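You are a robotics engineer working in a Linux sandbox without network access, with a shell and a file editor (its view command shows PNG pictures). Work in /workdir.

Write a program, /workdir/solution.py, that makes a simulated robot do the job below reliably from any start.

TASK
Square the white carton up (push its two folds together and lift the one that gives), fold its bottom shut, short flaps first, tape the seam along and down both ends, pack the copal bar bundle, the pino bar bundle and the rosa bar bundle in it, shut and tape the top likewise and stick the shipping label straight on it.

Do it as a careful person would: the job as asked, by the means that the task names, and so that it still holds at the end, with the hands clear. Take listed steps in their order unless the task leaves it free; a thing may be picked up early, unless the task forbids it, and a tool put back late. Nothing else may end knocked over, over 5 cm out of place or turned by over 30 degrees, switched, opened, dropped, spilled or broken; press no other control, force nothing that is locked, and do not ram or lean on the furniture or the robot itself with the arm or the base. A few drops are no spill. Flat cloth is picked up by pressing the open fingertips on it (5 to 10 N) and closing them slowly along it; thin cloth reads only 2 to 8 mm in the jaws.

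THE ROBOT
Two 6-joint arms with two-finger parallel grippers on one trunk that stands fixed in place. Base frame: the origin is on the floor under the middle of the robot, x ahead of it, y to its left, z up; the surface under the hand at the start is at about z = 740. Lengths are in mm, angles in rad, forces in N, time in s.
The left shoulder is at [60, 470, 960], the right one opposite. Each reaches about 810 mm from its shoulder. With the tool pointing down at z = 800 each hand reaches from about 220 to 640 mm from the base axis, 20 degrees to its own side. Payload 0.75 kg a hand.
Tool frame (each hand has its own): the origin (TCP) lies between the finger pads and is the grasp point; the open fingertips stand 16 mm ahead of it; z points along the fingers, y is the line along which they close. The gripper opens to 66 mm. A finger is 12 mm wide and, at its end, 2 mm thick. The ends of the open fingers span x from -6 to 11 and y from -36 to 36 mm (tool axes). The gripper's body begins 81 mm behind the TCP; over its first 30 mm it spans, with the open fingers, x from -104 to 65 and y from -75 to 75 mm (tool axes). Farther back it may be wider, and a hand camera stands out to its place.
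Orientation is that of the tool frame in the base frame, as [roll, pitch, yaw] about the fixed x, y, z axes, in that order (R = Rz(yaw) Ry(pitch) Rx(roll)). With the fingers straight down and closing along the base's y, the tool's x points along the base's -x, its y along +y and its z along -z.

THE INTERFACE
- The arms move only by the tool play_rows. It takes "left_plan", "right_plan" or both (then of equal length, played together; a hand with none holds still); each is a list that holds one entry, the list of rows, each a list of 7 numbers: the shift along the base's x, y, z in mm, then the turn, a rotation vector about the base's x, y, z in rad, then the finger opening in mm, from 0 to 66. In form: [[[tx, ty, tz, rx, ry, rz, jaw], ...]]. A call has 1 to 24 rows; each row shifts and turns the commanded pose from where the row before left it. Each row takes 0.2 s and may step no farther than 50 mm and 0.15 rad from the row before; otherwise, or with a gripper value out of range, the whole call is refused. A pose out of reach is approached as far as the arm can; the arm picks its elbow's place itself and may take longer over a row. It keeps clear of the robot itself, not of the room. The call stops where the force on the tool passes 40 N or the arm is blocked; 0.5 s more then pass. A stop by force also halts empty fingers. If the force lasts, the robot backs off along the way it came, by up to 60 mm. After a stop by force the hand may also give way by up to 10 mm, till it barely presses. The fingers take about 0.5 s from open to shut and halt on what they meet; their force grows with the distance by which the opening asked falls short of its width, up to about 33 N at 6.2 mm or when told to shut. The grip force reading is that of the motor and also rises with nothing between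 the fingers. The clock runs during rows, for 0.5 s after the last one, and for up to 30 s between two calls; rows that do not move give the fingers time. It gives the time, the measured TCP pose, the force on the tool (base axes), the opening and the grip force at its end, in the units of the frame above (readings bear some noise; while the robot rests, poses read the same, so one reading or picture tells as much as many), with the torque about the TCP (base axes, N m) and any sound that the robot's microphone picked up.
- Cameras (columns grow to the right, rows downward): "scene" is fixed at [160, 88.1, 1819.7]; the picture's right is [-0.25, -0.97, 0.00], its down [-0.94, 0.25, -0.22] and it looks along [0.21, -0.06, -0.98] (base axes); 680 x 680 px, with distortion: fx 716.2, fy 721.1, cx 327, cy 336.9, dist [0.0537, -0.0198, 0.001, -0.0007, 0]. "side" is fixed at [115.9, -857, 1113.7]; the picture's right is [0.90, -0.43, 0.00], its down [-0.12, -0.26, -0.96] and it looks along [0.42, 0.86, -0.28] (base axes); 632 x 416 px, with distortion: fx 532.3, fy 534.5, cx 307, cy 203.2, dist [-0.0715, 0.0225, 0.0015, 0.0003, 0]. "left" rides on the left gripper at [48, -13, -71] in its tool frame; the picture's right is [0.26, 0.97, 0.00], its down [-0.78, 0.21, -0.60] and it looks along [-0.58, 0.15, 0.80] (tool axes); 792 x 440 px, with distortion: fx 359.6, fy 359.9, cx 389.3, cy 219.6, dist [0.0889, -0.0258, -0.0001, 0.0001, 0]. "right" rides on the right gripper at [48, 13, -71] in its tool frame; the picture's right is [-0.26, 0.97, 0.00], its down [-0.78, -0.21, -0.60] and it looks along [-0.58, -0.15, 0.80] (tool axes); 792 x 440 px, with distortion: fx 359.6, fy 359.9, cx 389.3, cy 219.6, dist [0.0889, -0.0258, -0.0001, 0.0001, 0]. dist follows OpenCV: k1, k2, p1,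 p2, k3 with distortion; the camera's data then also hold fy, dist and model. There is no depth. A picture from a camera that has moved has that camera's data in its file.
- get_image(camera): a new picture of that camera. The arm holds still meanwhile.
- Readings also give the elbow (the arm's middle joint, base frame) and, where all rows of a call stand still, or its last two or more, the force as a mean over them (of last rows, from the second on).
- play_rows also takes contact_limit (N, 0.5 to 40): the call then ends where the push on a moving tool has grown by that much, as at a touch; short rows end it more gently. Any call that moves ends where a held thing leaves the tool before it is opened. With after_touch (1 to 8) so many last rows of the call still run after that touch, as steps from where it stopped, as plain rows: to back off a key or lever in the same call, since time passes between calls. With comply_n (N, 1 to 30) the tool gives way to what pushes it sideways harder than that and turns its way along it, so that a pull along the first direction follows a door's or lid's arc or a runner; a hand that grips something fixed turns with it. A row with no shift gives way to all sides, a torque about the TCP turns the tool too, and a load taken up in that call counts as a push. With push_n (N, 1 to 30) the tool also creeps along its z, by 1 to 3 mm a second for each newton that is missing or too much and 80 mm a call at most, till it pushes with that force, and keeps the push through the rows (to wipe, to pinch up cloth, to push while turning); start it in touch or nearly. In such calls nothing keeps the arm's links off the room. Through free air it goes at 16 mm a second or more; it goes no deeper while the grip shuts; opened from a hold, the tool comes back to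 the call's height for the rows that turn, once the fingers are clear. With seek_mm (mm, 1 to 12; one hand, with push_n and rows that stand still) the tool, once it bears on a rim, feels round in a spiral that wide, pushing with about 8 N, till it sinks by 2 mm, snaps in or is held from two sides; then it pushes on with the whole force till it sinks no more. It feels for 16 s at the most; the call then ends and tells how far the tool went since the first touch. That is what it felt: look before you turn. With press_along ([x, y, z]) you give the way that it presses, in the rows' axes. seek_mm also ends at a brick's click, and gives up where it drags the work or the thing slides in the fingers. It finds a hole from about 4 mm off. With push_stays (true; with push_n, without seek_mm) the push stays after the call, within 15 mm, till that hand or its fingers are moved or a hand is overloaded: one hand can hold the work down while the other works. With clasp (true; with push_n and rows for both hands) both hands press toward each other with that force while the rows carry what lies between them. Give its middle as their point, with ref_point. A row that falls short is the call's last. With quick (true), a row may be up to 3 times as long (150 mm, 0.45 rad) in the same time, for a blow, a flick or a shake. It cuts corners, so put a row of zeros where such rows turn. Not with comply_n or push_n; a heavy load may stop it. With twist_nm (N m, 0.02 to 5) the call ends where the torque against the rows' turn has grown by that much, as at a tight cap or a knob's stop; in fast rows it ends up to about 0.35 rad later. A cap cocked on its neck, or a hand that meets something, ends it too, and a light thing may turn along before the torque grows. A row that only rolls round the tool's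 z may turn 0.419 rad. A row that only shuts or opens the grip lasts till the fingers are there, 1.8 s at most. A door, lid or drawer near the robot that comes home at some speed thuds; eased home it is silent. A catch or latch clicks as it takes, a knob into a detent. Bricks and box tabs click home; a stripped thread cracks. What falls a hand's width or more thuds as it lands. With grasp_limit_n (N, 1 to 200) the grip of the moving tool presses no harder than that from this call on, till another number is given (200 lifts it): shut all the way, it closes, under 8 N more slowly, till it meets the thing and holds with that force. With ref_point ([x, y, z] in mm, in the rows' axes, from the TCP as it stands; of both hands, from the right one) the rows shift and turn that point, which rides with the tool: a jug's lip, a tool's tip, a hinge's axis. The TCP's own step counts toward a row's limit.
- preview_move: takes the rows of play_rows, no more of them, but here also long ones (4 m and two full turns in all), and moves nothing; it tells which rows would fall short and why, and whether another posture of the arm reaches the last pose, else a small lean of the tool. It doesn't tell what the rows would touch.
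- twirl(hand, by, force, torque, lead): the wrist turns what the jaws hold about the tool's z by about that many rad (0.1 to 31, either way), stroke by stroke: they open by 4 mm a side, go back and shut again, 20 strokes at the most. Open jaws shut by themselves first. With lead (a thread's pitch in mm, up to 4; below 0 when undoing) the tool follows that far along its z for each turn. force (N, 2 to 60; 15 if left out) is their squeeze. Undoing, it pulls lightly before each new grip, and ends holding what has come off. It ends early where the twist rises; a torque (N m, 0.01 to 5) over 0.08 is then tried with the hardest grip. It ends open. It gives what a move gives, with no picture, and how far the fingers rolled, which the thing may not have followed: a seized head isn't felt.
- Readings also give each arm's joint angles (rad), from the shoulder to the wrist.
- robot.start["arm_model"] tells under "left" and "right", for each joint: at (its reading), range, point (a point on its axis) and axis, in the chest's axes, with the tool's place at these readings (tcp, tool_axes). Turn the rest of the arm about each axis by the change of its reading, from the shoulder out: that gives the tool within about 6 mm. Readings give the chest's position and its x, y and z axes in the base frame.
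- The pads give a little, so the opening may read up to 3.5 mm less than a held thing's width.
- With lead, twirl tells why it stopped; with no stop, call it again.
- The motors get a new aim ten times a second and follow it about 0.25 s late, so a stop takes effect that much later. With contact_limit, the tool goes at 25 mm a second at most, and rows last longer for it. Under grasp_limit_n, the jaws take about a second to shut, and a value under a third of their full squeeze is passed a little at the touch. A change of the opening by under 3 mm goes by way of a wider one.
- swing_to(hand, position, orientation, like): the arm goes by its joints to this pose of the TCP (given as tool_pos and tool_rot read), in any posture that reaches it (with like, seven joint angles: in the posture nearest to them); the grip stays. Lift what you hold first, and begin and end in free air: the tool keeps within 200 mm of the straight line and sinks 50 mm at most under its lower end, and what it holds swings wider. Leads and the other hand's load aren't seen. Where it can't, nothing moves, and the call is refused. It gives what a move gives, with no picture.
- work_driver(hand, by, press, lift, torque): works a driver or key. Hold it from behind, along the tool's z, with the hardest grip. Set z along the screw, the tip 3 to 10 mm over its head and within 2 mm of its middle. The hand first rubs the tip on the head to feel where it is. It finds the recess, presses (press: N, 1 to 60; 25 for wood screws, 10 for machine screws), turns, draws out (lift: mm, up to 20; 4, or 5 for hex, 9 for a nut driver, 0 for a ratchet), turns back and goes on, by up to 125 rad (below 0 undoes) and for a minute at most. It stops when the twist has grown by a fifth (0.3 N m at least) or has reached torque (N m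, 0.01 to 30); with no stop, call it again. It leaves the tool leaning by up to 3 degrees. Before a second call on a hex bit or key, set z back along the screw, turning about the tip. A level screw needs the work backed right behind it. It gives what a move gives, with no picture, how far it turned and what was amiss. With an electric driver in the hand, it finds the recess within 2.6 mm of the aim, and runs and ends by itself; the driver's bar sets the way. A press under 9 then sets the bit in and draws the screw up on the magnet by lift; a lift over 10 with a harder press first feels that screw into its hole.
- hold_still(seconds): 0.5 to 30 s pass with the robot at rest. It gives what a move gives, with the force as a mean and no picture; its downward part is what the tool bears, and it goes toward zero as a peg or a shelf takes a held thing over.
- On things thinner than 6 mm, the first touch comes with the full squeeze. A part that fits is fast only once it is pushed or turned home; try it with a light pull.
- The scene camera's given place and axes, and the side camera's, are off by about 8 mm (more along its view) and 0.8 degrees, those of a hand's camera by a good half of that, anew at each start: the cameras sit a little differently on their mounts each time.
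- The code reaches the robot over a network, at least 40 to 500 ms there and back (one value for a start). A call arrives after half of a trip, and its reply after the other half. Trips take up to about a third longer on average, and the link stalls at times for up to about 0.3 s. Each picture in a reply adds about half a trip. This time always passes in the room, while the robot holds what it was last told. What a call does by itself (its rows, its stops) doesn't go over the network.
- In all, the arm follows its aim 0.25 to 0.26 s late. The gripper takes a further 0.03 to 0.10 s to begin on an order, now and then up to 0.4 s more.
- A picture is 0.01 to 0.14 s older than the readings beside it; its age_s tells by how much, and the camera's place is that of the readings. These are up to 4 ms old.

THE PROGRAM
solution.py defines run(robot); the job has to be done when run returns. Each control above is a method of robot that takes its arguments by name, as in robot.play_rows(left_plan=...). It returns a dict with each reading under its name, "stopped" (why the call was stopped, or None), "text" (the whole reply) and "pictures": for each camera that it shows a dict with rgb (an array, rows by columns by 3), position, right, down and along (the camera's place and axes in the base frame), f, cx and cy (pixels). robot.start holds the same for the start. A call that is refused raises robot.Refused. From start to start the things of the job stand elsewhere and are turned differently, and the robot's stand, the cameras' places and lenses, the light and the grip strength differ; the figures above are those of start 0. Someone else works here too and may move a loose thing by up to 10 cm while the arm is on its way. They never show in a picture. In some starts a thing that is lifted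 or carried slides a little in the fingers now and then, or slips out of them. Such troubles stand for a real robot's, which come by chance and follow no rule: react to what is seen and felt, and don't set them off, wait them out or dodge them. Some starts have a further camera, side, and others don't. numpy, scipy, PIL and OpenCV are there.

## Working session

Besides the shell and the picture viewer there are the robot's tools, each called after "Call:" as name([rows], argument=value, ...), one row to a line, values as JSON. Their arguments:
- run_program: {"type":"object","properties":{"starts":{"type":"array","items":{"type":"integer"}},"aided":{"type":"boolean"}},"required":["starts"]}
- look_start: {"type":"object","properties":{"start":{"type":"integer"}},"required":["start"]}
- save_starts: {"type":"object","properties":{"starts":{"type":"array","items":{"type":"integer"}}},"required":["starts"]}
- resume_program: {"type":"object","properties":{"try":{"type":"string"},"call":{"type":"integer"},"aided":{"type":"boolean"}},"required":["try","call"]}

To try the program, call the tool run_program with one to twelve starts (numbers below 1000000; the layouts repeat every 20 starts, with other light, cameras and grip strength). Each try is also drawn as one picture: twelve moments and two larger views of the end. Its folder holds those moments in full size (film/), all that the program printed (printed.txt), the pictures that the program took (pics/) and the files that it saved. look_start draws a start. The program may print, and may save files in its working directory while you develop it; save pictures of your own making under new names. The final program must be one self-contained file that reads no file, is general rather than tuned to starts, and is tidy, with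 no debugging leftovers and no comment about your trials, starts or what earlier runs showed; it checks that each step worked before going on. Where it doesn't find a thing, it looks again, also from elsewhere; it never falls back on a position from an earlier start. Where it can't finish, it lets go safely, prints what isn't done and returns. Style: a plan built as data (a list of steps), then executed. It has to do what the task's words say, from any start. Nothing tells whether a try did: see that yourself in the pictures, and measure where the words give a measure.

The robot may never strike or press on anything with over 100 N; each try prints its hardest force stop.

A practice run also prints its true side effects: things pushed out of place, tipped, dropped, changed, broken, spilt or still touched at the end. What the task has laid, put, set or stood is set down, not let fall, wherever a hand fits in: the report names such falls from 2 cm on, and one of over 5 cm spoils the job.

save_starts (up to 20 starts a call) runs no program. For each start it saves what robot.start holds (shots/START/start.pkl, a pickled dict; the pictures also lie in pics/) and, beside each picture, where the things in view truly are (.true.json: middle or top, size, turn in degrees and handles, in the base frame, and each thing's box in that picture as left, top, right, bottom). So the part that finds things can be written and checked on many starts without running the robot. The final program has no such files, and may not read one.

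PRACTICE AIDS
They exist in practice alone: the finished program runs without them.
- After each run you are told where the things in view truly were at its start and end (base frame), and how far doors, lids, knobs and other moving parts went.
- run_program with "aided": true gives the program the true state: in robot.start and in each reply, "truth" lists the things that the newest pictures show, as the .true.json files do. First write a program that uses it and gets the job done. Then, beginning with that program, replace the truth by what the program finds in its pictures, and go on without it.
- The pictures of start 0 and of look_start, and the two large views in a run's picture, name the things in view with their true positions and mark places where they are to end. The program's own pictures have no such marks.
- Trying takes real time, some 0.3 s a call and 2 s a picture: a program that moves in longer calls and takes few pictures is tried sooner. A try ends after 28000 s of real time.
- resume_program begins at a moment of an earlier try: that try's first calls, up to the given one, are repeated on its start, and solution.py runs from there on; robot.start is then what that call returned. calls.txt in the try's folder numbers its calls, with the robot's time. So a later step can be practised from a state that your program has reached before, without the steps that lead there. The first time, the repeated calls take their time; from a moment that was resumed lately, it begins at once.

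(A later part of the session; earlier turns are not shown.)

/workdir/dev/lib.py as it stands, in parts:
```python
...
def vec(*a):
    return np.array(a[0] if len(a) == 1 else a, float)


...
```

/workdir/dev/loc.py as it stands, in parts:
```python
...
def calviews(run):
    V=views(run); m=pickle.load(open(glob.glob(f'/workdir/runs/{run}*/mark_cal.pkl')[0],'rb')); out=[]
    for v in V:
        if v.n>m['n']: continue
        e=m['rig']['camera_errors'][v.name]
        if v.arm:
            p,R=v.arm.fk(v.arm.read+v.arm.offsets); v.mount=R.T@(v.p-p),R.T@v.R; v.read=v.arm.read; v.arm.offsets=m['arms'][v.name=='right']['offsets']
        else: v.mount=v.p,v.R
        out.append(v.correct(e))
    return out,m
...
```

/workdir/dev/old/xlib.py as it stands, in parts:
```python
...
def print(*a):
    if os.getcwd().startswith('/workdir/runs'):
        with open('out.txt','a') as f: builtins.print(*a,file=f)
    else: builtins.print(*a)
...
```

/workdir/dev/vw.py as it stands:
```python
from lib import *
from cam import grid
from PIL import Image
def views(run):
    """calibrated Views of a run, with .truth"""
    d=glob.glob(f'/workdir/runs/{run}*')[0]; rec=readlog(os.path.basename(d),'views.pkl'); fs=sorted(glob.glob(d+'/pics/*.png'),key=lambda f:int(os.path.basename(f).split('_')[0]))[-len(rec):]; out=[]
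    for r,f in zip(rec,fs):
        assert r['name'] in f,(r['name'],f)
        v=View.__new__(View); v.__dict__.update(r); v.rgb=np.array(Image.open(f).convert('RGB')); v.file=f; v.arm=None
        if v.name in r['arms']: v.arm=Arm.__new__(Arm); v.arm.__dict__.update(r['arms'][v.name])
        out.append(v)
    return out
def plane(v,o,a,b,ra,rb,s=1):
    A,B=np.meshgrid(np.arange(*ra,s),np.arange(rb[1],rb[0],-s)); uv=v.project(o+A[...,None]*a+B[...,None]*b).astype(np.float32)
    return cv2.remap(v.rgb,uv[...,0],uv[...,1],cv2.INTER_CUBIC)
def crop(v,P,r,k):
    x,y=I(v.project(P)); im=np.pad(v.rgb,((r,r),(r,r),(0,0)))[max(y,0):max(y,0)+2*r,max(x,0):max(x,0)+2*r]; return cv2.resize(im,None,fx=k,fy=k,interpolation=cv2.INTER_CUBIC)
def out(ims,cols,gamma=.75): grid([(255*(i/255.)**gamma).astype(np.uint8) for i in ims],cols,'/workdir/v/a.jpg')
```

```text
truly, parts that move: white carton left bottom flap turns from 90 (shut) to 0 (open) degrees: 0 at the start, 0 to 0 on the way, 0 at the end; white carton front bottom flap turns from 90 (shut) to 0 (open) degrees: 0 at the start, 0 to 0 on the way, 0 at the end; white carton left wall turns from 90 (shut) to 0 (open) degrees: 2 at the start, 2 to 2 on the way, 2 at the end; white carton back bottom flap turns from 90 (shut) to 0 (open) degrees: 0 at the start, 0 to 0 on the way, 0 at the end; white carton back wall turns from 90 (shut) to 0 (open) degrees: 178 at the start, 178 to 178 on the way, 178 at the end; white carton right bottom flap turns from 90 (shut) to 0 (open) degrees: -0 at the start, -0 to -0 on the way, -0 at the end; white carton left top flap turns from 90 (shut) to 0 (open) degrees: 0 at the start, 0 to 0 on the way, 0 at the end; white carton front top flap turns from 90 (shut) to 0 (open) degrees: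 0 at the start, 0 to 0 on the way, 0 at the end

start 23: the program ran to its end; ended at 63 s after 37 calls; force stops 0; side effects: none; picture: runs/058_start23/film.png
truly, at the start (base frame, mm): white carton middle [261.0, -123.0, 742.0], turned -86.0 degrees; copal bar bundle middle [278.0, 37.0, 753.0], turned -90.0 degrees; white carton inside top [219.0, -126.0, 808.0], turned -86.0 degrees; pino bar bundle middle [299.0, 100.0, 753.0], turned -88.0 degrees; rosa bar bundle middle [351.0, 265.0, 753.0], turned -164.0 degrees; shipping label middle [474.0, 120.0, 815.0], turned -52.0 degrees; white carton left top flap middle [336.0, -77.0, 748.0], turned to 0.0 degrees (shut 90.0, open 0.0); white carton front top flap middle [342.0, -117.0, 742.0], turned to 0.0 degrees (shut 90.0, open 0.0); white carton left wall middle [258.0, -83.0, 748.0], turned to 2.0 degrees (shut 90.0, open 0.0); white carton back top flap middle [351.0, -247.0, 750.0], turned to 0.0 degrees (shut 90.0, open 0.0); white carton left bottom flap middle [181.0, -88.0, 748.0], turned to 0.0 degrees (shut 90.0, open 0.0); white carton back wall middle [270.0, -252.0, 750.0], turned to 178.0 degrees (shut 90.0, open 0.0); label feeder middle [504.0, 143.0, 777.0], turned -52.0 degrees; white carton front bottom flap middle [180.0, -128.0, 742.0], turned to 0.0 degrees (shut 90.0, open 0.0); white carton right top flap middle [350.0, -287.0, 744.0], turned to -0.0 degrees (shut 90.0, open 0.0); white carton right wall middle [273.0, -293.0, 744.0], turned to 2.0 degrees (shut 90.0, open 0.0)
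truly, at the end (base frame, mm): white carton middle [261.0, -123.0, 742.0], turned -86.0 degrees; copal bar bundle middle [278.0, 37.0, 753.0], turned -90.0 degrees; white carton inside top [219.0, -126.0, 808.0], turned -86.0 degrees; pino bar bundle middle [299.0, 100.0, 753.0], turned -88.0 degrees; rosa bar bundle middle [351.0, 265.0, 753.0], turned -164.0 degrees; shipping label middle [474.0, 120.0, 815.0], turned -52.0 degrees; white carton back wall middle [270.0, -252.0, 750.0], turned to 178.0 degrees (shut 90.0, open 0.0); white carton back top flap middle [351.0, -247.0, 750.0], turned to 0.0 degrees (shut 90.0, open 0.0); white carton right wall middle [273.0, -293.0, 744.0], turned to 2.0 degrees (shut 90.0, open 0.0); white carton right top flap middle [350.0, -287.0, 744.0], turned to -0.0 degrees (shut 90.0, open 0.0); white carton back bottom flap middle [189.0, -258.0, 750.0], turned to 0.0 degrees (shut 90.0, open 0.0); white carton front top flap middle [342.0, -117.0, 742.0], turned to 0.0 degrees (shut 90.0, open 0.0); white carton right bottom flap middle [196.0, -298.0, 744.0], turned to -0.0 degrees (shut 90.0, open 0.0); white carton left wall middle [258.0, -83.0, 748.0], turned to 2.0 degrees (shut 90.0, open 0.0); white carton left top flap middle [336.0, -77.0, 748.0], turned to 0.0 degrees (shut 90.0, open 0.0); white carton front bottom flap middle [180.0, -128.0, 742.0], turned to 0.0 degrees (shut 90.0, open 0.0)
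truly, parts that move: white carton left top flap turns from 90 (shut) to 0 (open) degrees: 0 at the start, 0 to 0 on the way, 0 at the end; white carton front top flap turns from 90 (shut) to 0 (open) degrees: 0 at the start, 0 to 0 on the way, 0 at the end; white carton left wall turns from 90 (shut) to 0 (open) degrees: 2 at the start, 2 to 2 on the way, 2 at the end; white carton back top flap turns from 90 (shut) to 0 (open) degrees: 0 at the start, 0 to 0 on the way, 0 at the end; white carton left bottom flap turns from 90 (shut) to 0 (open) degrees: 0 at the start, 0 to 0 on the way, 0 at the end; white carton back wall turns from 90 (shut) to 0 (open) degrees: 178 at the start, 178 to 178 on the way, 178 at the end; white carton front bottom flap turns from 90 (shut) to 0 (open) degrees: 0 at the start, 0 to 0 on the way, 0 at the end; white carton right top flap turns from 90 (shut) to 0 (open) degrees: -0 at the start, -0 to -0 on the way, -0 at the end

start 24: the program ran to its end; ended at 73 s after 37 calls; force stops 0; side effects: none; picture: runs/058_start24/film.png
truly, at the start (base frame, mm): white carton middle [377.0, -93.0, 742.0], turned -88.0 degrees; copal bar bundle middle [352.0, 61.0, 753.0], turned -81.0 degrees; white carton inside top [335.0, -95.0, 808.0], turned -88.0 degrees; pino bar bundle middle [299.0, 151.0, 753.0], turned -110.0 degrees; rosa bar bundle middle [296.0, 290.0, 753.0], turned 119.0 degrees; shipping label middle [471.0, 183.0, 815.0], turned -72.0 degrees; white carton left bottom flap middle [298.0, -56.0, 748.0], turned to 0.0 degrees (shut 90.0, open 0.0); white carton left wall middle [376.0, -53.0, 748.0], turned to 2.0 degrees (shut 90.0, open 0.0); white carton front bottom flap middle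 [296.0, -96.0, 742.0], turned to 0.0 degrees (shut 90.0, open 0.0); white carton left top flap middle [453.0, -50.0, 748.0], turned to 0.0 degrees (shut 90.0, open 0.0); white carton front top flap middle [459.0, -90.0, 742.0], turned to 0.0 degrees (shut 90.0, open 0.0); white carton back wall middle [383.0, -223.0, 750.0], turned to 178.0 degrees (shut 90.0, open 0.0); white carton back bottom flap middle [302.0, -226.0, 750.0], turned to 0.0 degrees (shut 90.0, open 0.0); label feeder middle [507.0, 195.0, 777.0], turned -72.0 degrees; white carton back top flap middle [464.0, -219.0, 750.0], turned to 0.0 degrees (shut 90.0, open 0.0); white carton right bottom flap middle [307.0, -266.0, 744.0], turned to -0.0 degrees (shut 90.0, open 0.0)
truly, at the end (base frame, mm): white carton middle [377.0, -93.0, 742.0], turned -88.0 degrees; copal bar bundle middle [352.0, 61.0, 753.0], turned -81.0 degrees; white carton inside top [335.0, -95.0, 808.0], turned -88.0 degrees; pino bar bundle middle [299.0, 151.0, 753.0], turned -110.0 degrees; rosa bar bundle middle [296.0, 290.0, 753.0], turned 119.0 degrees; shipping label middle [471.0, 183.0, 815.0], turned -72.0 degrees; white carton back bottom flap middle [302.0, -226.0, 750.0], turned to 0.0 degrees (shut 90.0, open 0.0); white carton right bottom flap middle [307.0, -266.0, 744.0], turned to -0.0 degrees (shut 90.0, open 0.0); white carton back wall middle [383.0, -223.0, 750.0], turned to 178.0 degrees (shut 90.0, open 0.0); white carton right wall middle [384.0, -263.0, 744.0], turned to 2.0 degrees (shut 90.0, open 0.0); white carton front bottom flap middle [296.0, -96.0, 742.0], turned to 0.0 degrees (shut 90.0, open 0.0); white carton left bottom flap middle [298.0, -56.0, 748.0], turned to 0.0 degrees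 (shut 90.0, open 0.0); white carton back top flap middle [464.0, -219.0, 750.0], turned to 0.0 degrees (shut 90.0, open 0.0); label feeder middle [507.0, 195.0, 777.0], turned -72.0 degrees; white carton right top flap middle [462.0, -260.0, 744.0], turned to -0.0 degrees (shut 90.0, open 0.0); white carton left wall middle [376.0, -53.0, 748.0], turned to 2.0 degrees (shut 90.0, open 0.0)
truly, parts that move: white carton left bottom flap turns from 90 (shut) to 0 (open) degrees: 0 at the start, 0 to 0 on the way, 0 at the end; white carton left wall turns from 90 (shut) to 0 (open) degrees: 2 at the start, 2 to 2 on the way, 2 at the end; white carton front bottom flap turns from 90 (shut) to 0 (open) degrees: 0 at the start, 0 to 0 on the way, 0 at the end; white carton left top flap turns from 90 (shut) to 0 (open) degrees: 0 at the start, 0 to 0 on the way, 0 at the end; white carton front top flap turns from 90 (shut) to 0 (open) degrees: 0 at the start, 0 to 0 on the way, 0 at the end; white carton back wall turns from 90 (shut) to 0 (open) degrees: 178 at the start, 178 to 178 on the way, 178 at the end; white carton back bottom flap turns from 90 (shut) to 0 (open) degrees: 0 at the start, 0 to 0 on the way, 0 at the end; white carton back top flap turns from 90 (shut) to 0 (open) degrees: 0 at the start, 0 to 0 on the way, 0 at the end

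start 25: the program ran to its end; ended at 63 s after 37 calls; force stops 0; side effects: none; picture: runs/058_start25/film.png
truly, at the start (base frame, mm): white carton middle [458.0, -217.0, 742.0], turned -88.0 degrees; copal bar bundle middle [446.0, -15.0, 753.0], turned -82.0 degrees; white carton inside top [416.0, -218.0, 808.0], turned -88.0 degrees; pino bar bundle middle [480.0, 94.0, 753.0], turned -90.0 degrees; rosa bar bundle middle [429.0, 204.0, 753.0], turned -79.0 degrees; shipping label middle [627.0, 58.0, 815.0], turned -96.0 degrees; white carton left bottom flap middle [379.0, -179.0, 748.0], turned to 0.0 degrees (shut 90.0, open 0.0); white carton front bottom flap middle [376.0, -219.0, 742.0], turned to 0.0 degrees (shut 90.0, open 0.0); white carton left wall middle [456.0, -177.0, 748.0], turned to 2.0 degrees (shut 90.0, open 0.0); white carton back bottom flap middle [380.0, -349.0, 750.0], turned to 0.0 degrees (shut 90.0, open 0.0); white carton left top flap middle [534.0, -175.0, 748.0], turned to 0.0 degrees (shut 90.0, open 0.0); white carton front top flap middle [539.0, -215.0, 742.0], turned to 0.0 degrees (shut 90.0, open 0.0); white carton back wall middle [461.0, -347.0, 750.0], turned to 178.0 degrees (shut 90.0, open 0.0); white carton right bottom flap middle [385.0, -389.0, 744.0], turned to -0.0 degrees (shut 90.0, open 0.0); white carton right wall middle [463.0, -387.0, 744.0], turned to 2.0 degrees (shut 90.0, open 0.0); white carton back top flap middle [543.0, -344.0, 750.0], turned to 0.0 degrees (shut 90.0, open 0.0)
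truly, at the end (base frame, mm): white carton middle [458.0, -217.0, 742.0], turned -88.0 degrees; copal bar bundle middle [446.0, -15.0, 753.0], turned -82.0 degrees; white carton inside top [416.0, -218.0, 808.0], turned -88.0 degrees; pino bar bundle middle [480.0, 94.0, 753.0], turned -90.0 degrees; rosa bar bundle middle [429.0, 204.0, 753.0], turned -79.0 degrees; shipping label middle [627.0, 58.0, 815.0], turned -96.0 degrees; white carton left bottom flap middle [379.0, -179.0, 748.0], turned to 0.0 degrees (shut 90.0, open 0.0); white carton front bottom flap middle [376.0, -219.0, 742.0], turned to 0.0 degrees (shut 90.0, open 0.0); white carton back bottom flap middle [380.0, -349.0, 750.0], turned to 0.0 degrees (shut 90.0, open 0.0); white carton left wall middle [456.0, -177.0, 748.0], turned to 2.0 degrees (shut 90.0, open 0.0); white carton right bottom flap middle [385.0, -389.0, 744.0], turned to -0.0 degrees (shut 90.0, open 0.0); white carton back wall middle [461.0, -347.0, 750.0], turned to 178.0 degrees (shut 90.0, open 0.0); white carton left top flap middle [534.0, -175.0, 748.0], turned to 0.0 degrees (shut 90.0, open 0.0); white carton right wall middle [463.0, -387.0, 744.0], turned to 2.0 degrees (shut 90.0, open 0.0); white carton front top flap middle [539.0, -215.0, 742.0], turned to 0.0 degrees (shut 90.0, open 0.0); white carton back top flap middle [543.0, -344.0, 750.0], turned to 0.0 degrees (shut 90.0, open 0.0)
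truly, parts that move: white carton left bottom flap turns from 90 (shut) to 0 (open) degrees: 0 at the start, 0 to 0 on the way, 0 at the end; white carton front bottom flap turns from 90 (shut) to 0 (open) degrees: 0 at the start, 0 to 0 on the way, 0 at the end; white carton left wall turns from 90 (shut) to 0 (open) degrees: 2 at the start, 2 to 2 on the way, 2 at the end; white carton back bottom flap turns from 90 (shut) to 0 (open) degrees: 0 at the start, 0 to 0 on the way, 0 at the end; white carton left top flap turns from 90 (shut) to 0 (open) degrees: 0 at the start, 0 to 0 on the way, 0 at the end; white carton front top flap turns from 90 (shut) to 0 (open) degrees: 0 at the start, 0 to 0 on the way, 0 at the end; white carton back wall turns from 90 (shut) to 0 (open) degrees: 178 at the start, 178 to 178 on the way, 178 at the end; white carton right bottom flap turns from 90 (shut) to 0 (open) degrees: -0 at the start, -0 to -0 on the way, -0 at the end

start 26: the program ran to its end; ended at 63 s after 37 calls; force stops 0; side effects: none; picture: runs/058_start26/film.png
truly, at the start (base frame, mm): white carton middle [298.0, -111.0, 742.0], turned -95.0 degrees; copal bar bundle middle [306.0, 66.0, 753.0], turned -93.0 degrees; white carton inside top [256.0, -107.0, 808.0], turned -95.0 degrees; pino bar bundle middle [328.0, 143.0, 753.0], turned -83.0 degrees; rosa bar bundle middle [290.0, 225.0, 753.0], turned -90.0 degrees; shipping label middle [487.0, 180.0, 815.0], turned -78.0 degrees; white carton left wall middle [301.0, -71.0, 748.0], turned to 2.0 degrees (shut 90.0, open 0.0); white carton left top flap middle [378.0, -77.0, 748.0], turned to 0.0 degrees (shut 90.0, open 0.0); white carton front top flap middle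 [379.0, -117.0, 742.0], turned to 0.0 degrees (shut 90.0, open 0.0); white carton back wall middle [287.0, -240.0, 750.0], turned to 178.0 degrees (shut 90.0, open 0.0); white carton back top flap middle [368.0, -247.0, 750.0], turned to 0.0 degrees (shut 90.0, open 0.0); label feeder middle [524.0, 188.0, 777.0], turned -78.0 degrees; white carton left bottom flap middle [224.0, -64.0, 748.0], turned to 0.0 degrees (shut 90.0, open 0.0); white carton front bottom flap middle [217.0, -104.0, 742.0], turned to 0.0 degrees (shut 90.0, open 0.0); white carton back bottom flap middle [206.0, -234.0, 750.0], turned to 0.0 degrees (shut 90.0, open 0.0); leaflet middle [674.0, -169.0, 873.0], turned -92.0 degrees
truly, at the end (base frame, mm): white carton middle [298.0, -111.0, 742.0], turned -95.0 degrees; copal bar bundle middle [306.0, 66.0, 753.0], turned -93.0 degrees; white carton inside top [256.0, -107.0, 808.0], turned -95.0 degrees; pino bar bundle middle [328.0, 143.0, 753.0], turned -83.0 degrees; rosa bar bundle middle [290.0, 225.0, 753.0], turned -90.0 degrees; shipping label middle [487.0, 180.0, 815.0], turned -78.0 degrees; white carton back wall middle [287.0, -240.0, 750.0], turned to 178.0 degrees (shut 90.0, open 0.0); white carton back top flap middle [368.0, -247.0, 750.0], turned to 0.0 degrees (shut 90.0, open 0.0); white carton back bottom flap middle [206.0, -234.0, 750.0], turned to 0.0 degrees (shut 90.0, open 0.0); white carton front top flap middle [379.0, -117.0, 742.0], turned to 0.0 degrees (shut 90.0, open 0.0); white carton left wall middle [301.0, -71.0, 748.0], turned to 2.0 degrees (shut 90.0, open 0.0); white carton front bottom flap middle [217.0, -104.0, 742.0], turned to 0.0 degrees (shut 90.0, open 0.0); white carton left top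 flap middle [378.0, -77.0, 748.0], turned to 0.0 degrees (shut 90.0, open 0.0); white carton left bottom flap middle [224.0, -64.0, 748.0], turned to 0.0 degrees (shut 90.0, open 0.0); label feeder middle [524.0, 188.0, 777.0], turned -78.0 degrees; red tape gun middle [390.0, -448.0, 769.0], turned 17.0 degrees
truly, parts that move: white carton left wall turns from 90 (shut) to 0 (open) degrees: 2 at the start, 2 to 2 on the way, 2 at the end; white carton left top flap turns from 90 (shut) to 0 (open) degrees: 0 at the start, 0 to 0 on the way, 0 at the end; white carton front top flap turns from 90 (shut) to 0 (open) degrees: 0 at the start, 0 to 0 on the way, 0 at the end; white carton back wall turns from 90 (shut) to 0 (open) degrees: 178 at the start, 178 to 178 on the way, 178 at the end; white carton back top flap turns from 90 (shut) to 0 (open) degrees: 0 at the start, 0 to 0 on the way, 0 at the end; white carton left bottom flap turns from 90 (shut) to 0 (open) degrees: 0 at the start, 0 to 0 on the way, 0 at the end; white carton front bottom flap turns from 90 (shut) to 0 (open) degrees: 0 at the start, 0 to 0 on the way, 0 at the end; white carton back bottom flap turns from 90 (shut) to 0 (open) degrees: 0 at the start, 0 to 0 on the way, 0 at the end

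start 27: the program ran to its end; ended at 68 s after 37 calls; force stops 0; side effects: none; picture: runs/058_start27/film.png
truly, at the start (base frame, mm): white carton middle [430.0, -221.0, 742.0], turned -87.0 degrees; copal bar bundle middle [352.0, -63.0, 753.0], turned -96.0 degrees; white carton inside top [388.0, -223.0, 808.0], turned -87.0 degrees; pino bar bundle middle [351.0, 29.0, 753.0], turned -112.0 degrees; rosa bar bundle middle [345.0, 203.0, 753.0], turned 83.0 degrees; shipping label middle [536.0, 111.0, 815.0], turned -81.0 degrees; white carton left bottom flap middle [350.0, -185.0, 748.0], turned to 0.0 degrees (shut 90.0, open 0.0); white carton front bottom flap middle [349.0, -226.0, 742.0], turned to 0.0 degrees (shut 90.0, open 0.0); white carton left wall middle [428.0, -181.0, 748.0], turned to 2.0 degrees (shut 90.0, open 0.0); white carton back bottom flap middle [356.0, -355.0, 750.0], turned to 0.0 degrees (shut 90.0, open 0.0); white carton back wall middle [437.0, -351.0, 750.0], turned to 178.0 degrees (shut 90.0, open 0.0); white carton left top flap middle [505.0, -177.0, 748.0], turned to 0.0 degrees (shut 90.0, open 0.0); white carton front top flap middle [511.0, -217.0, 742.0], turned to 0.0 degrees (shut 90.0, open 0.0); white carton right bottom flap middle [362.0, -395.0, 744.0], turned to -0.0 degrees (shut 90.0, open 0.0); white carton right wall middle [439.0, -391.0, 744.0], turned to 2.0 degrees (shut 90.0, open 0.0); label feeder middle [574.0, 116.0, 777.0], turned -81.0 degrees
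truly, at the end (base frame, mm): white carton middle [430.0, -221.0, 742.0], turned -87.0 degrees; copal bar bundle middle [352.0, -63.0, 753.0], turned -96.0 degrees; white carton inside top [388.0, -223.0, 808.0], turned -87.0 degrees; pino bar bundle middle [351.0, 29.0, 753.0], turned -112.0 degrees; rosa bar bundle middle [345.0, 203.0, 753.0], turned 83.0 degrees; shipping label middle [536.0, 111.0, 815.0], turned -81.0 degrees; white carton left bottom flap middle [350.0, -185.0, 748.0], turned to 0.0 degrees (shut 90.0, open 0.0); white carton front bottom flap middle [349.0, -226.0, 742.0], turned to 0.0 degrees (shut 90.0, open 0.0); white carton left wall middle [428.0, -181.0, 748.0], turned to 2.0 degrees (shut 90.0, open 0.0); white carton back bottom flap middle [356.0, -355.0, 750.0], turned to 0.0 degrees (shut 90.0, open 0.0); white carton back wall middle [437.0, -351.0, 750.0], turned to 178.0 degrees (shut 90.0, open 0.0); white carton right bottom flap middle [362.0, -395.0, 744.0], turned to -0.0 degrees (shut 90.0, open 0.0); white carton left top flap middle [505.0, -177.0, 748.0], turned to 0.0 degrees (shut 90.0, open 0.0); white carton front top flap middle [511.0, -217.0, 742.0], turned to 0.0 degrees (shut 90.0, open 0.0); white carton right wall middle [439.0, -391.0, 744.0], turned to 2.0 degrees (shut 90.0, open 0.0); white carton back top flap middle [518.0, -347.0, 750.0], turned to 0.0 degrees (shut 90.0, open 0.0)
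truly, parts that move: white carton left bottom flap turns from 90 (shut) to 0 (open) degrees: 0 at the start, 0 to 0 on the way, 0 at the end; white carton front bottom flap turns from 90 (shut) to 0 (open) degrees: 0 at the start, 0 to 0 on the way, 0 at the end; white carton left wall turns from 90 (shut) to 0 (open) degrees: 2 at the start, 2 to 2 on the way, 2 at the end; white carton back bottom flap turns from 90 (shut) to 0 (open) degrees: 0 at the start, 0 to 0 on the way, 0 at the end; white carton back wall turns from 90 (shut) to 0 (open) degrees: 178 at the start, 178 to 178 on the way, 178 at the end; white carton left top flap turns from 90 (shut) to 0 (open) degrees: 0 at the start, 0 to 0 on the way, 0 at the end; white carton front top flap turns from 90 (shut) to 0 (open) degrees: 0 at the start, 0 to 0 on the way, 0 at the end; white carton right bottom flap turns from 90 (shut) to 0 (open) degrees: -0 at the start, -0 to -0 on the way, -0 at the end

start 28: the program ran to its end; ended at 67 s after 37 calls; force stops 0; side effects: none; picture: runs/058_start28/film.png
truly, at the start (base frame, mm): white carton middle [410.0, -164.0, 742.0], turned -118.0 degrees; copal bar bundle middle [386.0, 20.0, 753.0], turned -86.0 degrees; white carton inside top [373.0, -145.0, 808.0], turned -118.0 degrees; pino bar bundle middle [423.0, 98.0, 753.0], turned -93.0 degrees; rosa bar bundle middle [419.0, 229.0, 753.0], turned 135.0 degrees; shipping label middle [614.0, 134.0, 815.0], turned -105.0 degrees; white carton front bottom flap middle [338.0, -126.0, 742.0], turned to 0.0 degrees (shut 90.0, open 0.0); white carton back bottom flap middle [278.0, -241.0, 750.0], turned to 0.0 degrees (shut 90.0, open 0.0); white carton left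 bottom flap middle [360.0, -93.0, 748.0], turned to 0.0 degrees (shut 90.0, open 0.0); white carton back wall middle [350.0, -279.0, 750.0], turned to 178.0 degrees (shut 90.0, open 0.0); white carton left wall middle [429.0, -129.0, 748.0], turned to 2.0 degrees (shut 90.0, open 0.0); white carton right bottom flap middle [263.0, -279.0, 744.0], turned to -0.0 degrees (shut 90.0, open 0.0); white carton left top flap middle [497.0, -165.0, 748.0], turned to 0.0 degrees (shut 90.0, open 0.0); white carton front top flap middle [482.0, -202.0, 742.0], turned to 0.0 degrees (shut 90.0, open 0.0); white carton back top flap middle [422.0, -317.0, 750.0], turned to 0.0 degrees (shut 90.0, open 0.0); label feeder middle [651.0, 125.0, 777.0], turned -105.0 degrees
truly, at the end (base frame, mm): white carton middle [410.0, -164.0, 742.0], turned -118.0 degrees; copal bar bundle middle [386.0, 20.0, 753.0], turned -86.0 degrees; white carton inside top [373.0, -145.0, 808.0], turned -118.0 degrees; pino bar bundle middle [423.0, 98.0, 753.0], turned -93.0 degrees; rosa bar bundle middle [419.0, 229.0, 753.0], turned 135.0 degrees; shipping label middle [614.0, 134.0, 815.0], turned -105.0 degrees; white carton back bottom flap middle [278.0, -241.0, 750.0], turned to 0.0 degrees (shut 90.0, open 0.0); white carton back wall middle [350.0, -279.0, 750.0], turned to 178.0 degrees (shut 90.0, open 0.0); white carton right bottom flap middle [263.0, -279.0, 744.0], turned to -0.0 degrees (shut 90.0, open 0.0); white carton front bottom flap middle [338.0, -126.0, 742.0], turned to 0.0 degrees (shut 90.0, open 0.0); white carton left bottom flap middle [360.0, -93.0, 748.0], turned to 0.0 degrees (shut 90.0, open 0.0); white carton back top flap middle [422.0, -317.0, 750.0],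 turned to 0.0 degrees (shut 90.0, open 0.0); white carton left wall middle [429.0, -129.0, 748.0], turned to 2.0 degrees (shut 90.0, open 0.0); white carton front top flap middle [482.0, -202.0, 742.0], turned to 0.0 degrees (shut 90.0, open 0.0); white carton left top flap middle [497.0, -165.0, 748.0], turned to 0.0 degrees (shut 90.0, open 0.0); red tape gun middle [476.0, -505.0, 769.0], turned 29.0 degrees
truly, parts that move: white carton front bottom flap turns from 90 (shut) to 0 (open) degrees: 0 at the start, 0 to 0 on the way, 0 at the end; white carton back bottom flap turns from 90 (shut) to 0 (open) degrees: 0 at the start, 0 to 0 on the way, 0 at the end; white carton left bottom flap turns from 90 (shut) to 0 (open) degrees: 0 at the start, 0 to 0 on the way, 0 at the end; white carton back wall turns from 90 (shut) to 0 (open) degrees: 178 at the start, 178 to 178 on the way, 178 at the end; white carton left wall turns from 90 (shut) to 0 (open) degrees: 2 at the start, 2 to 2 on the way, 2 at the end; white carton right bottom flap turns from 90 (shut) to 0 (open) degrees: -0 at the start, -0 to -0 on the way, -0 at the end; white carton left top flap turns from 90 (shut) to 0 (open) degrees: 0 at the start, 0 to 0 on the way, 0 at the end; white carton front top flap turns from 90 (shut) to 0 (open) degrees: 0 at the start, 0 to 0 on the way, 0 at the end

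start 29: the program ran to its end; ended at 80 s after 37 calls; force stops 0; side effects: none; picture: runs/058_start29/film.png
truly, at the start (base frame, mm): white carton middle [371.0, -207.0, 742.0], turned -60.0 degrees; copal bar bundle middle [370.0, -26.0, 753.0], turned -81.0 degrees; white carton inside top [335.0, -229.0, 808.0], turned -60.0 degrees; pino bar bundle middle [296.0, 41.0, 753.0], turned -91.0 degrees; rosa bar bundle middle [332.0, 183.0, 753.0], turned 60.0 degrees; shipping label middle [537.0, 45.0, 815.0], turned -89.0 degrees; white carton left wall middle [351.0, -173.0, 748.0], turned to 2.0 degrees (shut 90.0, open 0.0); white carton left bottom flap middle [284.0, -212.0, 748.0], turned to 0.0 degrees (shut 90.0, open 0.0); white carton front bottom flap middle [301.0, -249.0, 742.0], turned to 0.0 degrees (shut 90.0, open 0.0); white carton left top flap middle [417.0, -134.0, 748.0], turned to 0.0 degrees (shut 90.0, open 0.0); white carton front top flap middle [441.0, -166.0, 742.0], turned to 0.0 degrees (shut 90.0, open 0.0); white carton back wall middle [437.0, -319.0, 750.0], turned to 178.0 degrees (shut 90.0, open 0.0); white carton back bottom flap middle [367.0, -361.0, 750.0], turned to 0.0 degrees (shut 90.0, open 0.0); white carton back top flap middle [507.0, -278.0, 750.0], turned to 0.0 degrees (shut 90.0, open 0.0); white carton right wall middle [457.0, -354.0, 744.0], turned to 2.0 degrees (shut 90.0, open 0.0); white carton right bottom flap middle [391.0, -393.0, 744.0], turned to -0.0 degrees (shut 90.0, open 0.0)
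truly, at the end (base frame, mm): copal bar bundle middle [370.0, -26.0, 753.0], turned -81.0 degrees; white carton inside top [335.0, -229.0, 808.0], turned -60.0 degrees; pino bar bundle middle [296.0, 41.0, 753.0], turned -91.0 degrees; rosa bar bundle middle [332.0, 183.0, 753.0], turned 60.0 degrees; shipping label middle [537.0, 45.0, 815.0], turned -89.0 degrees; white carton left bottom flap middle [284.0, -212.0, 748.0], turned to 0.0 degrees (shut 90.0, open 0.0); white carton left wall middle [351.0, -173.0, 748.0], turned to 2.0 degrees (shut 90.0, open 0.0); white carton front bottom flap middle [301.0, -249.0, 742.0], turned to 0.0 degrees (shut 90.0, open 0.0); white carton left top flap middle [417.0, -134.0, 748.0], turned to 0.0 degrees (shut 90.0, open 0.0); white carton back bottom flap middle [367.0, -361.0, 750.0], turned to 0.0 degrees (shut 90.0, open 0.0); white carton front top flap middle [441.0, -166.0, 742.0], turned to 0.0 degrees (shut 90.0, open 0.0); white carton back wall middle [437.0, -319.0, 750.0], turned to 178.0 degrees (shut 90.0, open 0.0); white carton right bottom flap middle [391.0, -393.0, 744.0], turned to -0.0 degrees (shut 90.0, open 0.0); white carton back top flap middle [507.0, -278.0, 750.0], turned to 0.0 degrees (shut 90.0, open 0.0); white carton right wall middle [457.0, -354.0, 744.0], turned to 2.0 degrees (shut 90.0, open 0.0); white carton right top flap middle [524.0, -315.0, 744.0], turned to -0.0 degrees (shut 90.0, open 0.0)
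truly, parts that move: white carton left wall turns from 90 (shut) to 0 (open) degrees: 2 at the start, 2 to 2 on the way, 2 at the end; white carton left bottom flap turns from 90 (shut) to 0 (open) degrees: 0 at the start, 0 to 0 on the way, 0 at the end; white carton front bottom flap turns from 90 (shut) to 0 (open) degrees: 0 at the start, 0 to 0 on the way, 0 at the end; white carton left top flap turns from 90 (shut) to 0 (open) degrees: 0 at the start, 0 to 0 on the way, 0 at the end; white carton front top flap turns from 90 (shut) to 0 (open) degrees: 0 at the start, 0 to 0 on the way, 0 at the end; white carton back wall turns from 90 (shut) to 0 (open) degrees: 178 at the start, 178 to 178 on the way, 178 at the end; white carton back bottom flap turns from 90 (shut) to 0 (open) degrees: 0 at the start, 0 to 0 on the way, 0 at the end; white carton back top flap turns from 90 (shut) to 0 (open) degrees: 0 at the start, 0 to 0 on the way, 0 at the end
```

```bash
cd /workdir/dev; ./o 058 | grep -v '^---' | tr '\n' ' '; cat > sv.py <<'EOF'
from loc import *
def allviews(run):
    V,m=calviews(run); return V+[v for v in views(run) if v.n>m['n']],m
def top(v,z=740,s=2,x=(100,860),y=(-760,620)):
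    return plane(v,vec(0,0,z),-Y,X,(-y[1],-y[0]),x,s)
EOF
python3 - <<'EOF'
from sv import *
ims=[]
for s in range(20,30):
    V,m=allviews(f'058_start{s}'); v=[v for v in V if v.name=='scene'][0]; im=top(v,s=2.2); cv2.putText(im,str(s),(4,16),0,.6,(255,255,0),1); ims.append(im)
    print(s,[v.name[0:2] for v in V][12:], 'red tape gun' in V[-1].truth,'leaflet' in V[-1].truth, np.r_[m['rig']['camera_errors']['scene'][:3]])
out(ims,3,1)
EOF
```

```text
02:03 == cal call 31 t=59 real=104 == end call 37 t=71 real=122 == cal call 31 t=49 real=105 == end call 37 t=60 real=125 == cal call 31 t=53 real=108 == end call 37 t=66 real=126 == cal call 31 t=52 real=95 == end call 37 t=63 real=111 == cal call 31 t=59 real=112 == end call 37 t=72 real=131 == cal call 31 t=50 real=105 == end call 37 t=63 real=123 == cal call 31 t=51 real=105 == end call 37 t=63 real=122 == cal call 31 t=55 real=113 == end call 37 t=67 real=136 == cal call 31 t=54 real=110 == end call 37 t=66 real=132 == cal call 31 t=64 real=121 == end call 37 t=78 real=143 20 ['sc', 'si', 'le', 'ri', 'le', 'ri'] True True [ 0.2 -2.2  6. ]
21 ['sc', 'si', 'le', 'ri', 'le', 'ri'] True True [-4.4 -1.   0.8]
22 ['sc', 'si', 'le', 'ri', 'le', 'ri'] True True [-7.9  8.7  3.4]
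23 ['sc', 'si', 'le', 'ri', 'le', 'ri'] True True [-1.9  0.4  4.2]
24 ['sc', 'si', 'le', 'ri', 'le', 'ri'] True True [ 3.7 -6.3 -0.2]
25 ['sc', 'si', 'le', 'ri', 'le', 'ri'] True False [ 0.3  0.4 -6.1]
26 ['sc', 'si', 'le', 'ri', 'le', 'ri'] True True [-0.3 -3.   9.5]
27 ['sc', 'si', 'le', 'ri', 'le', 'ri'] True True [ -2.5   1.  -16.4]
28 ['sc', 'si', 'le', 'ri', 'le', 'ri'] True True [-2.4  5.5 -7.8]
29 ['sc', 'si', 'le', 'ri', 'le', 'ri'] True True [ 3.6 -4.5 -4.9]
```

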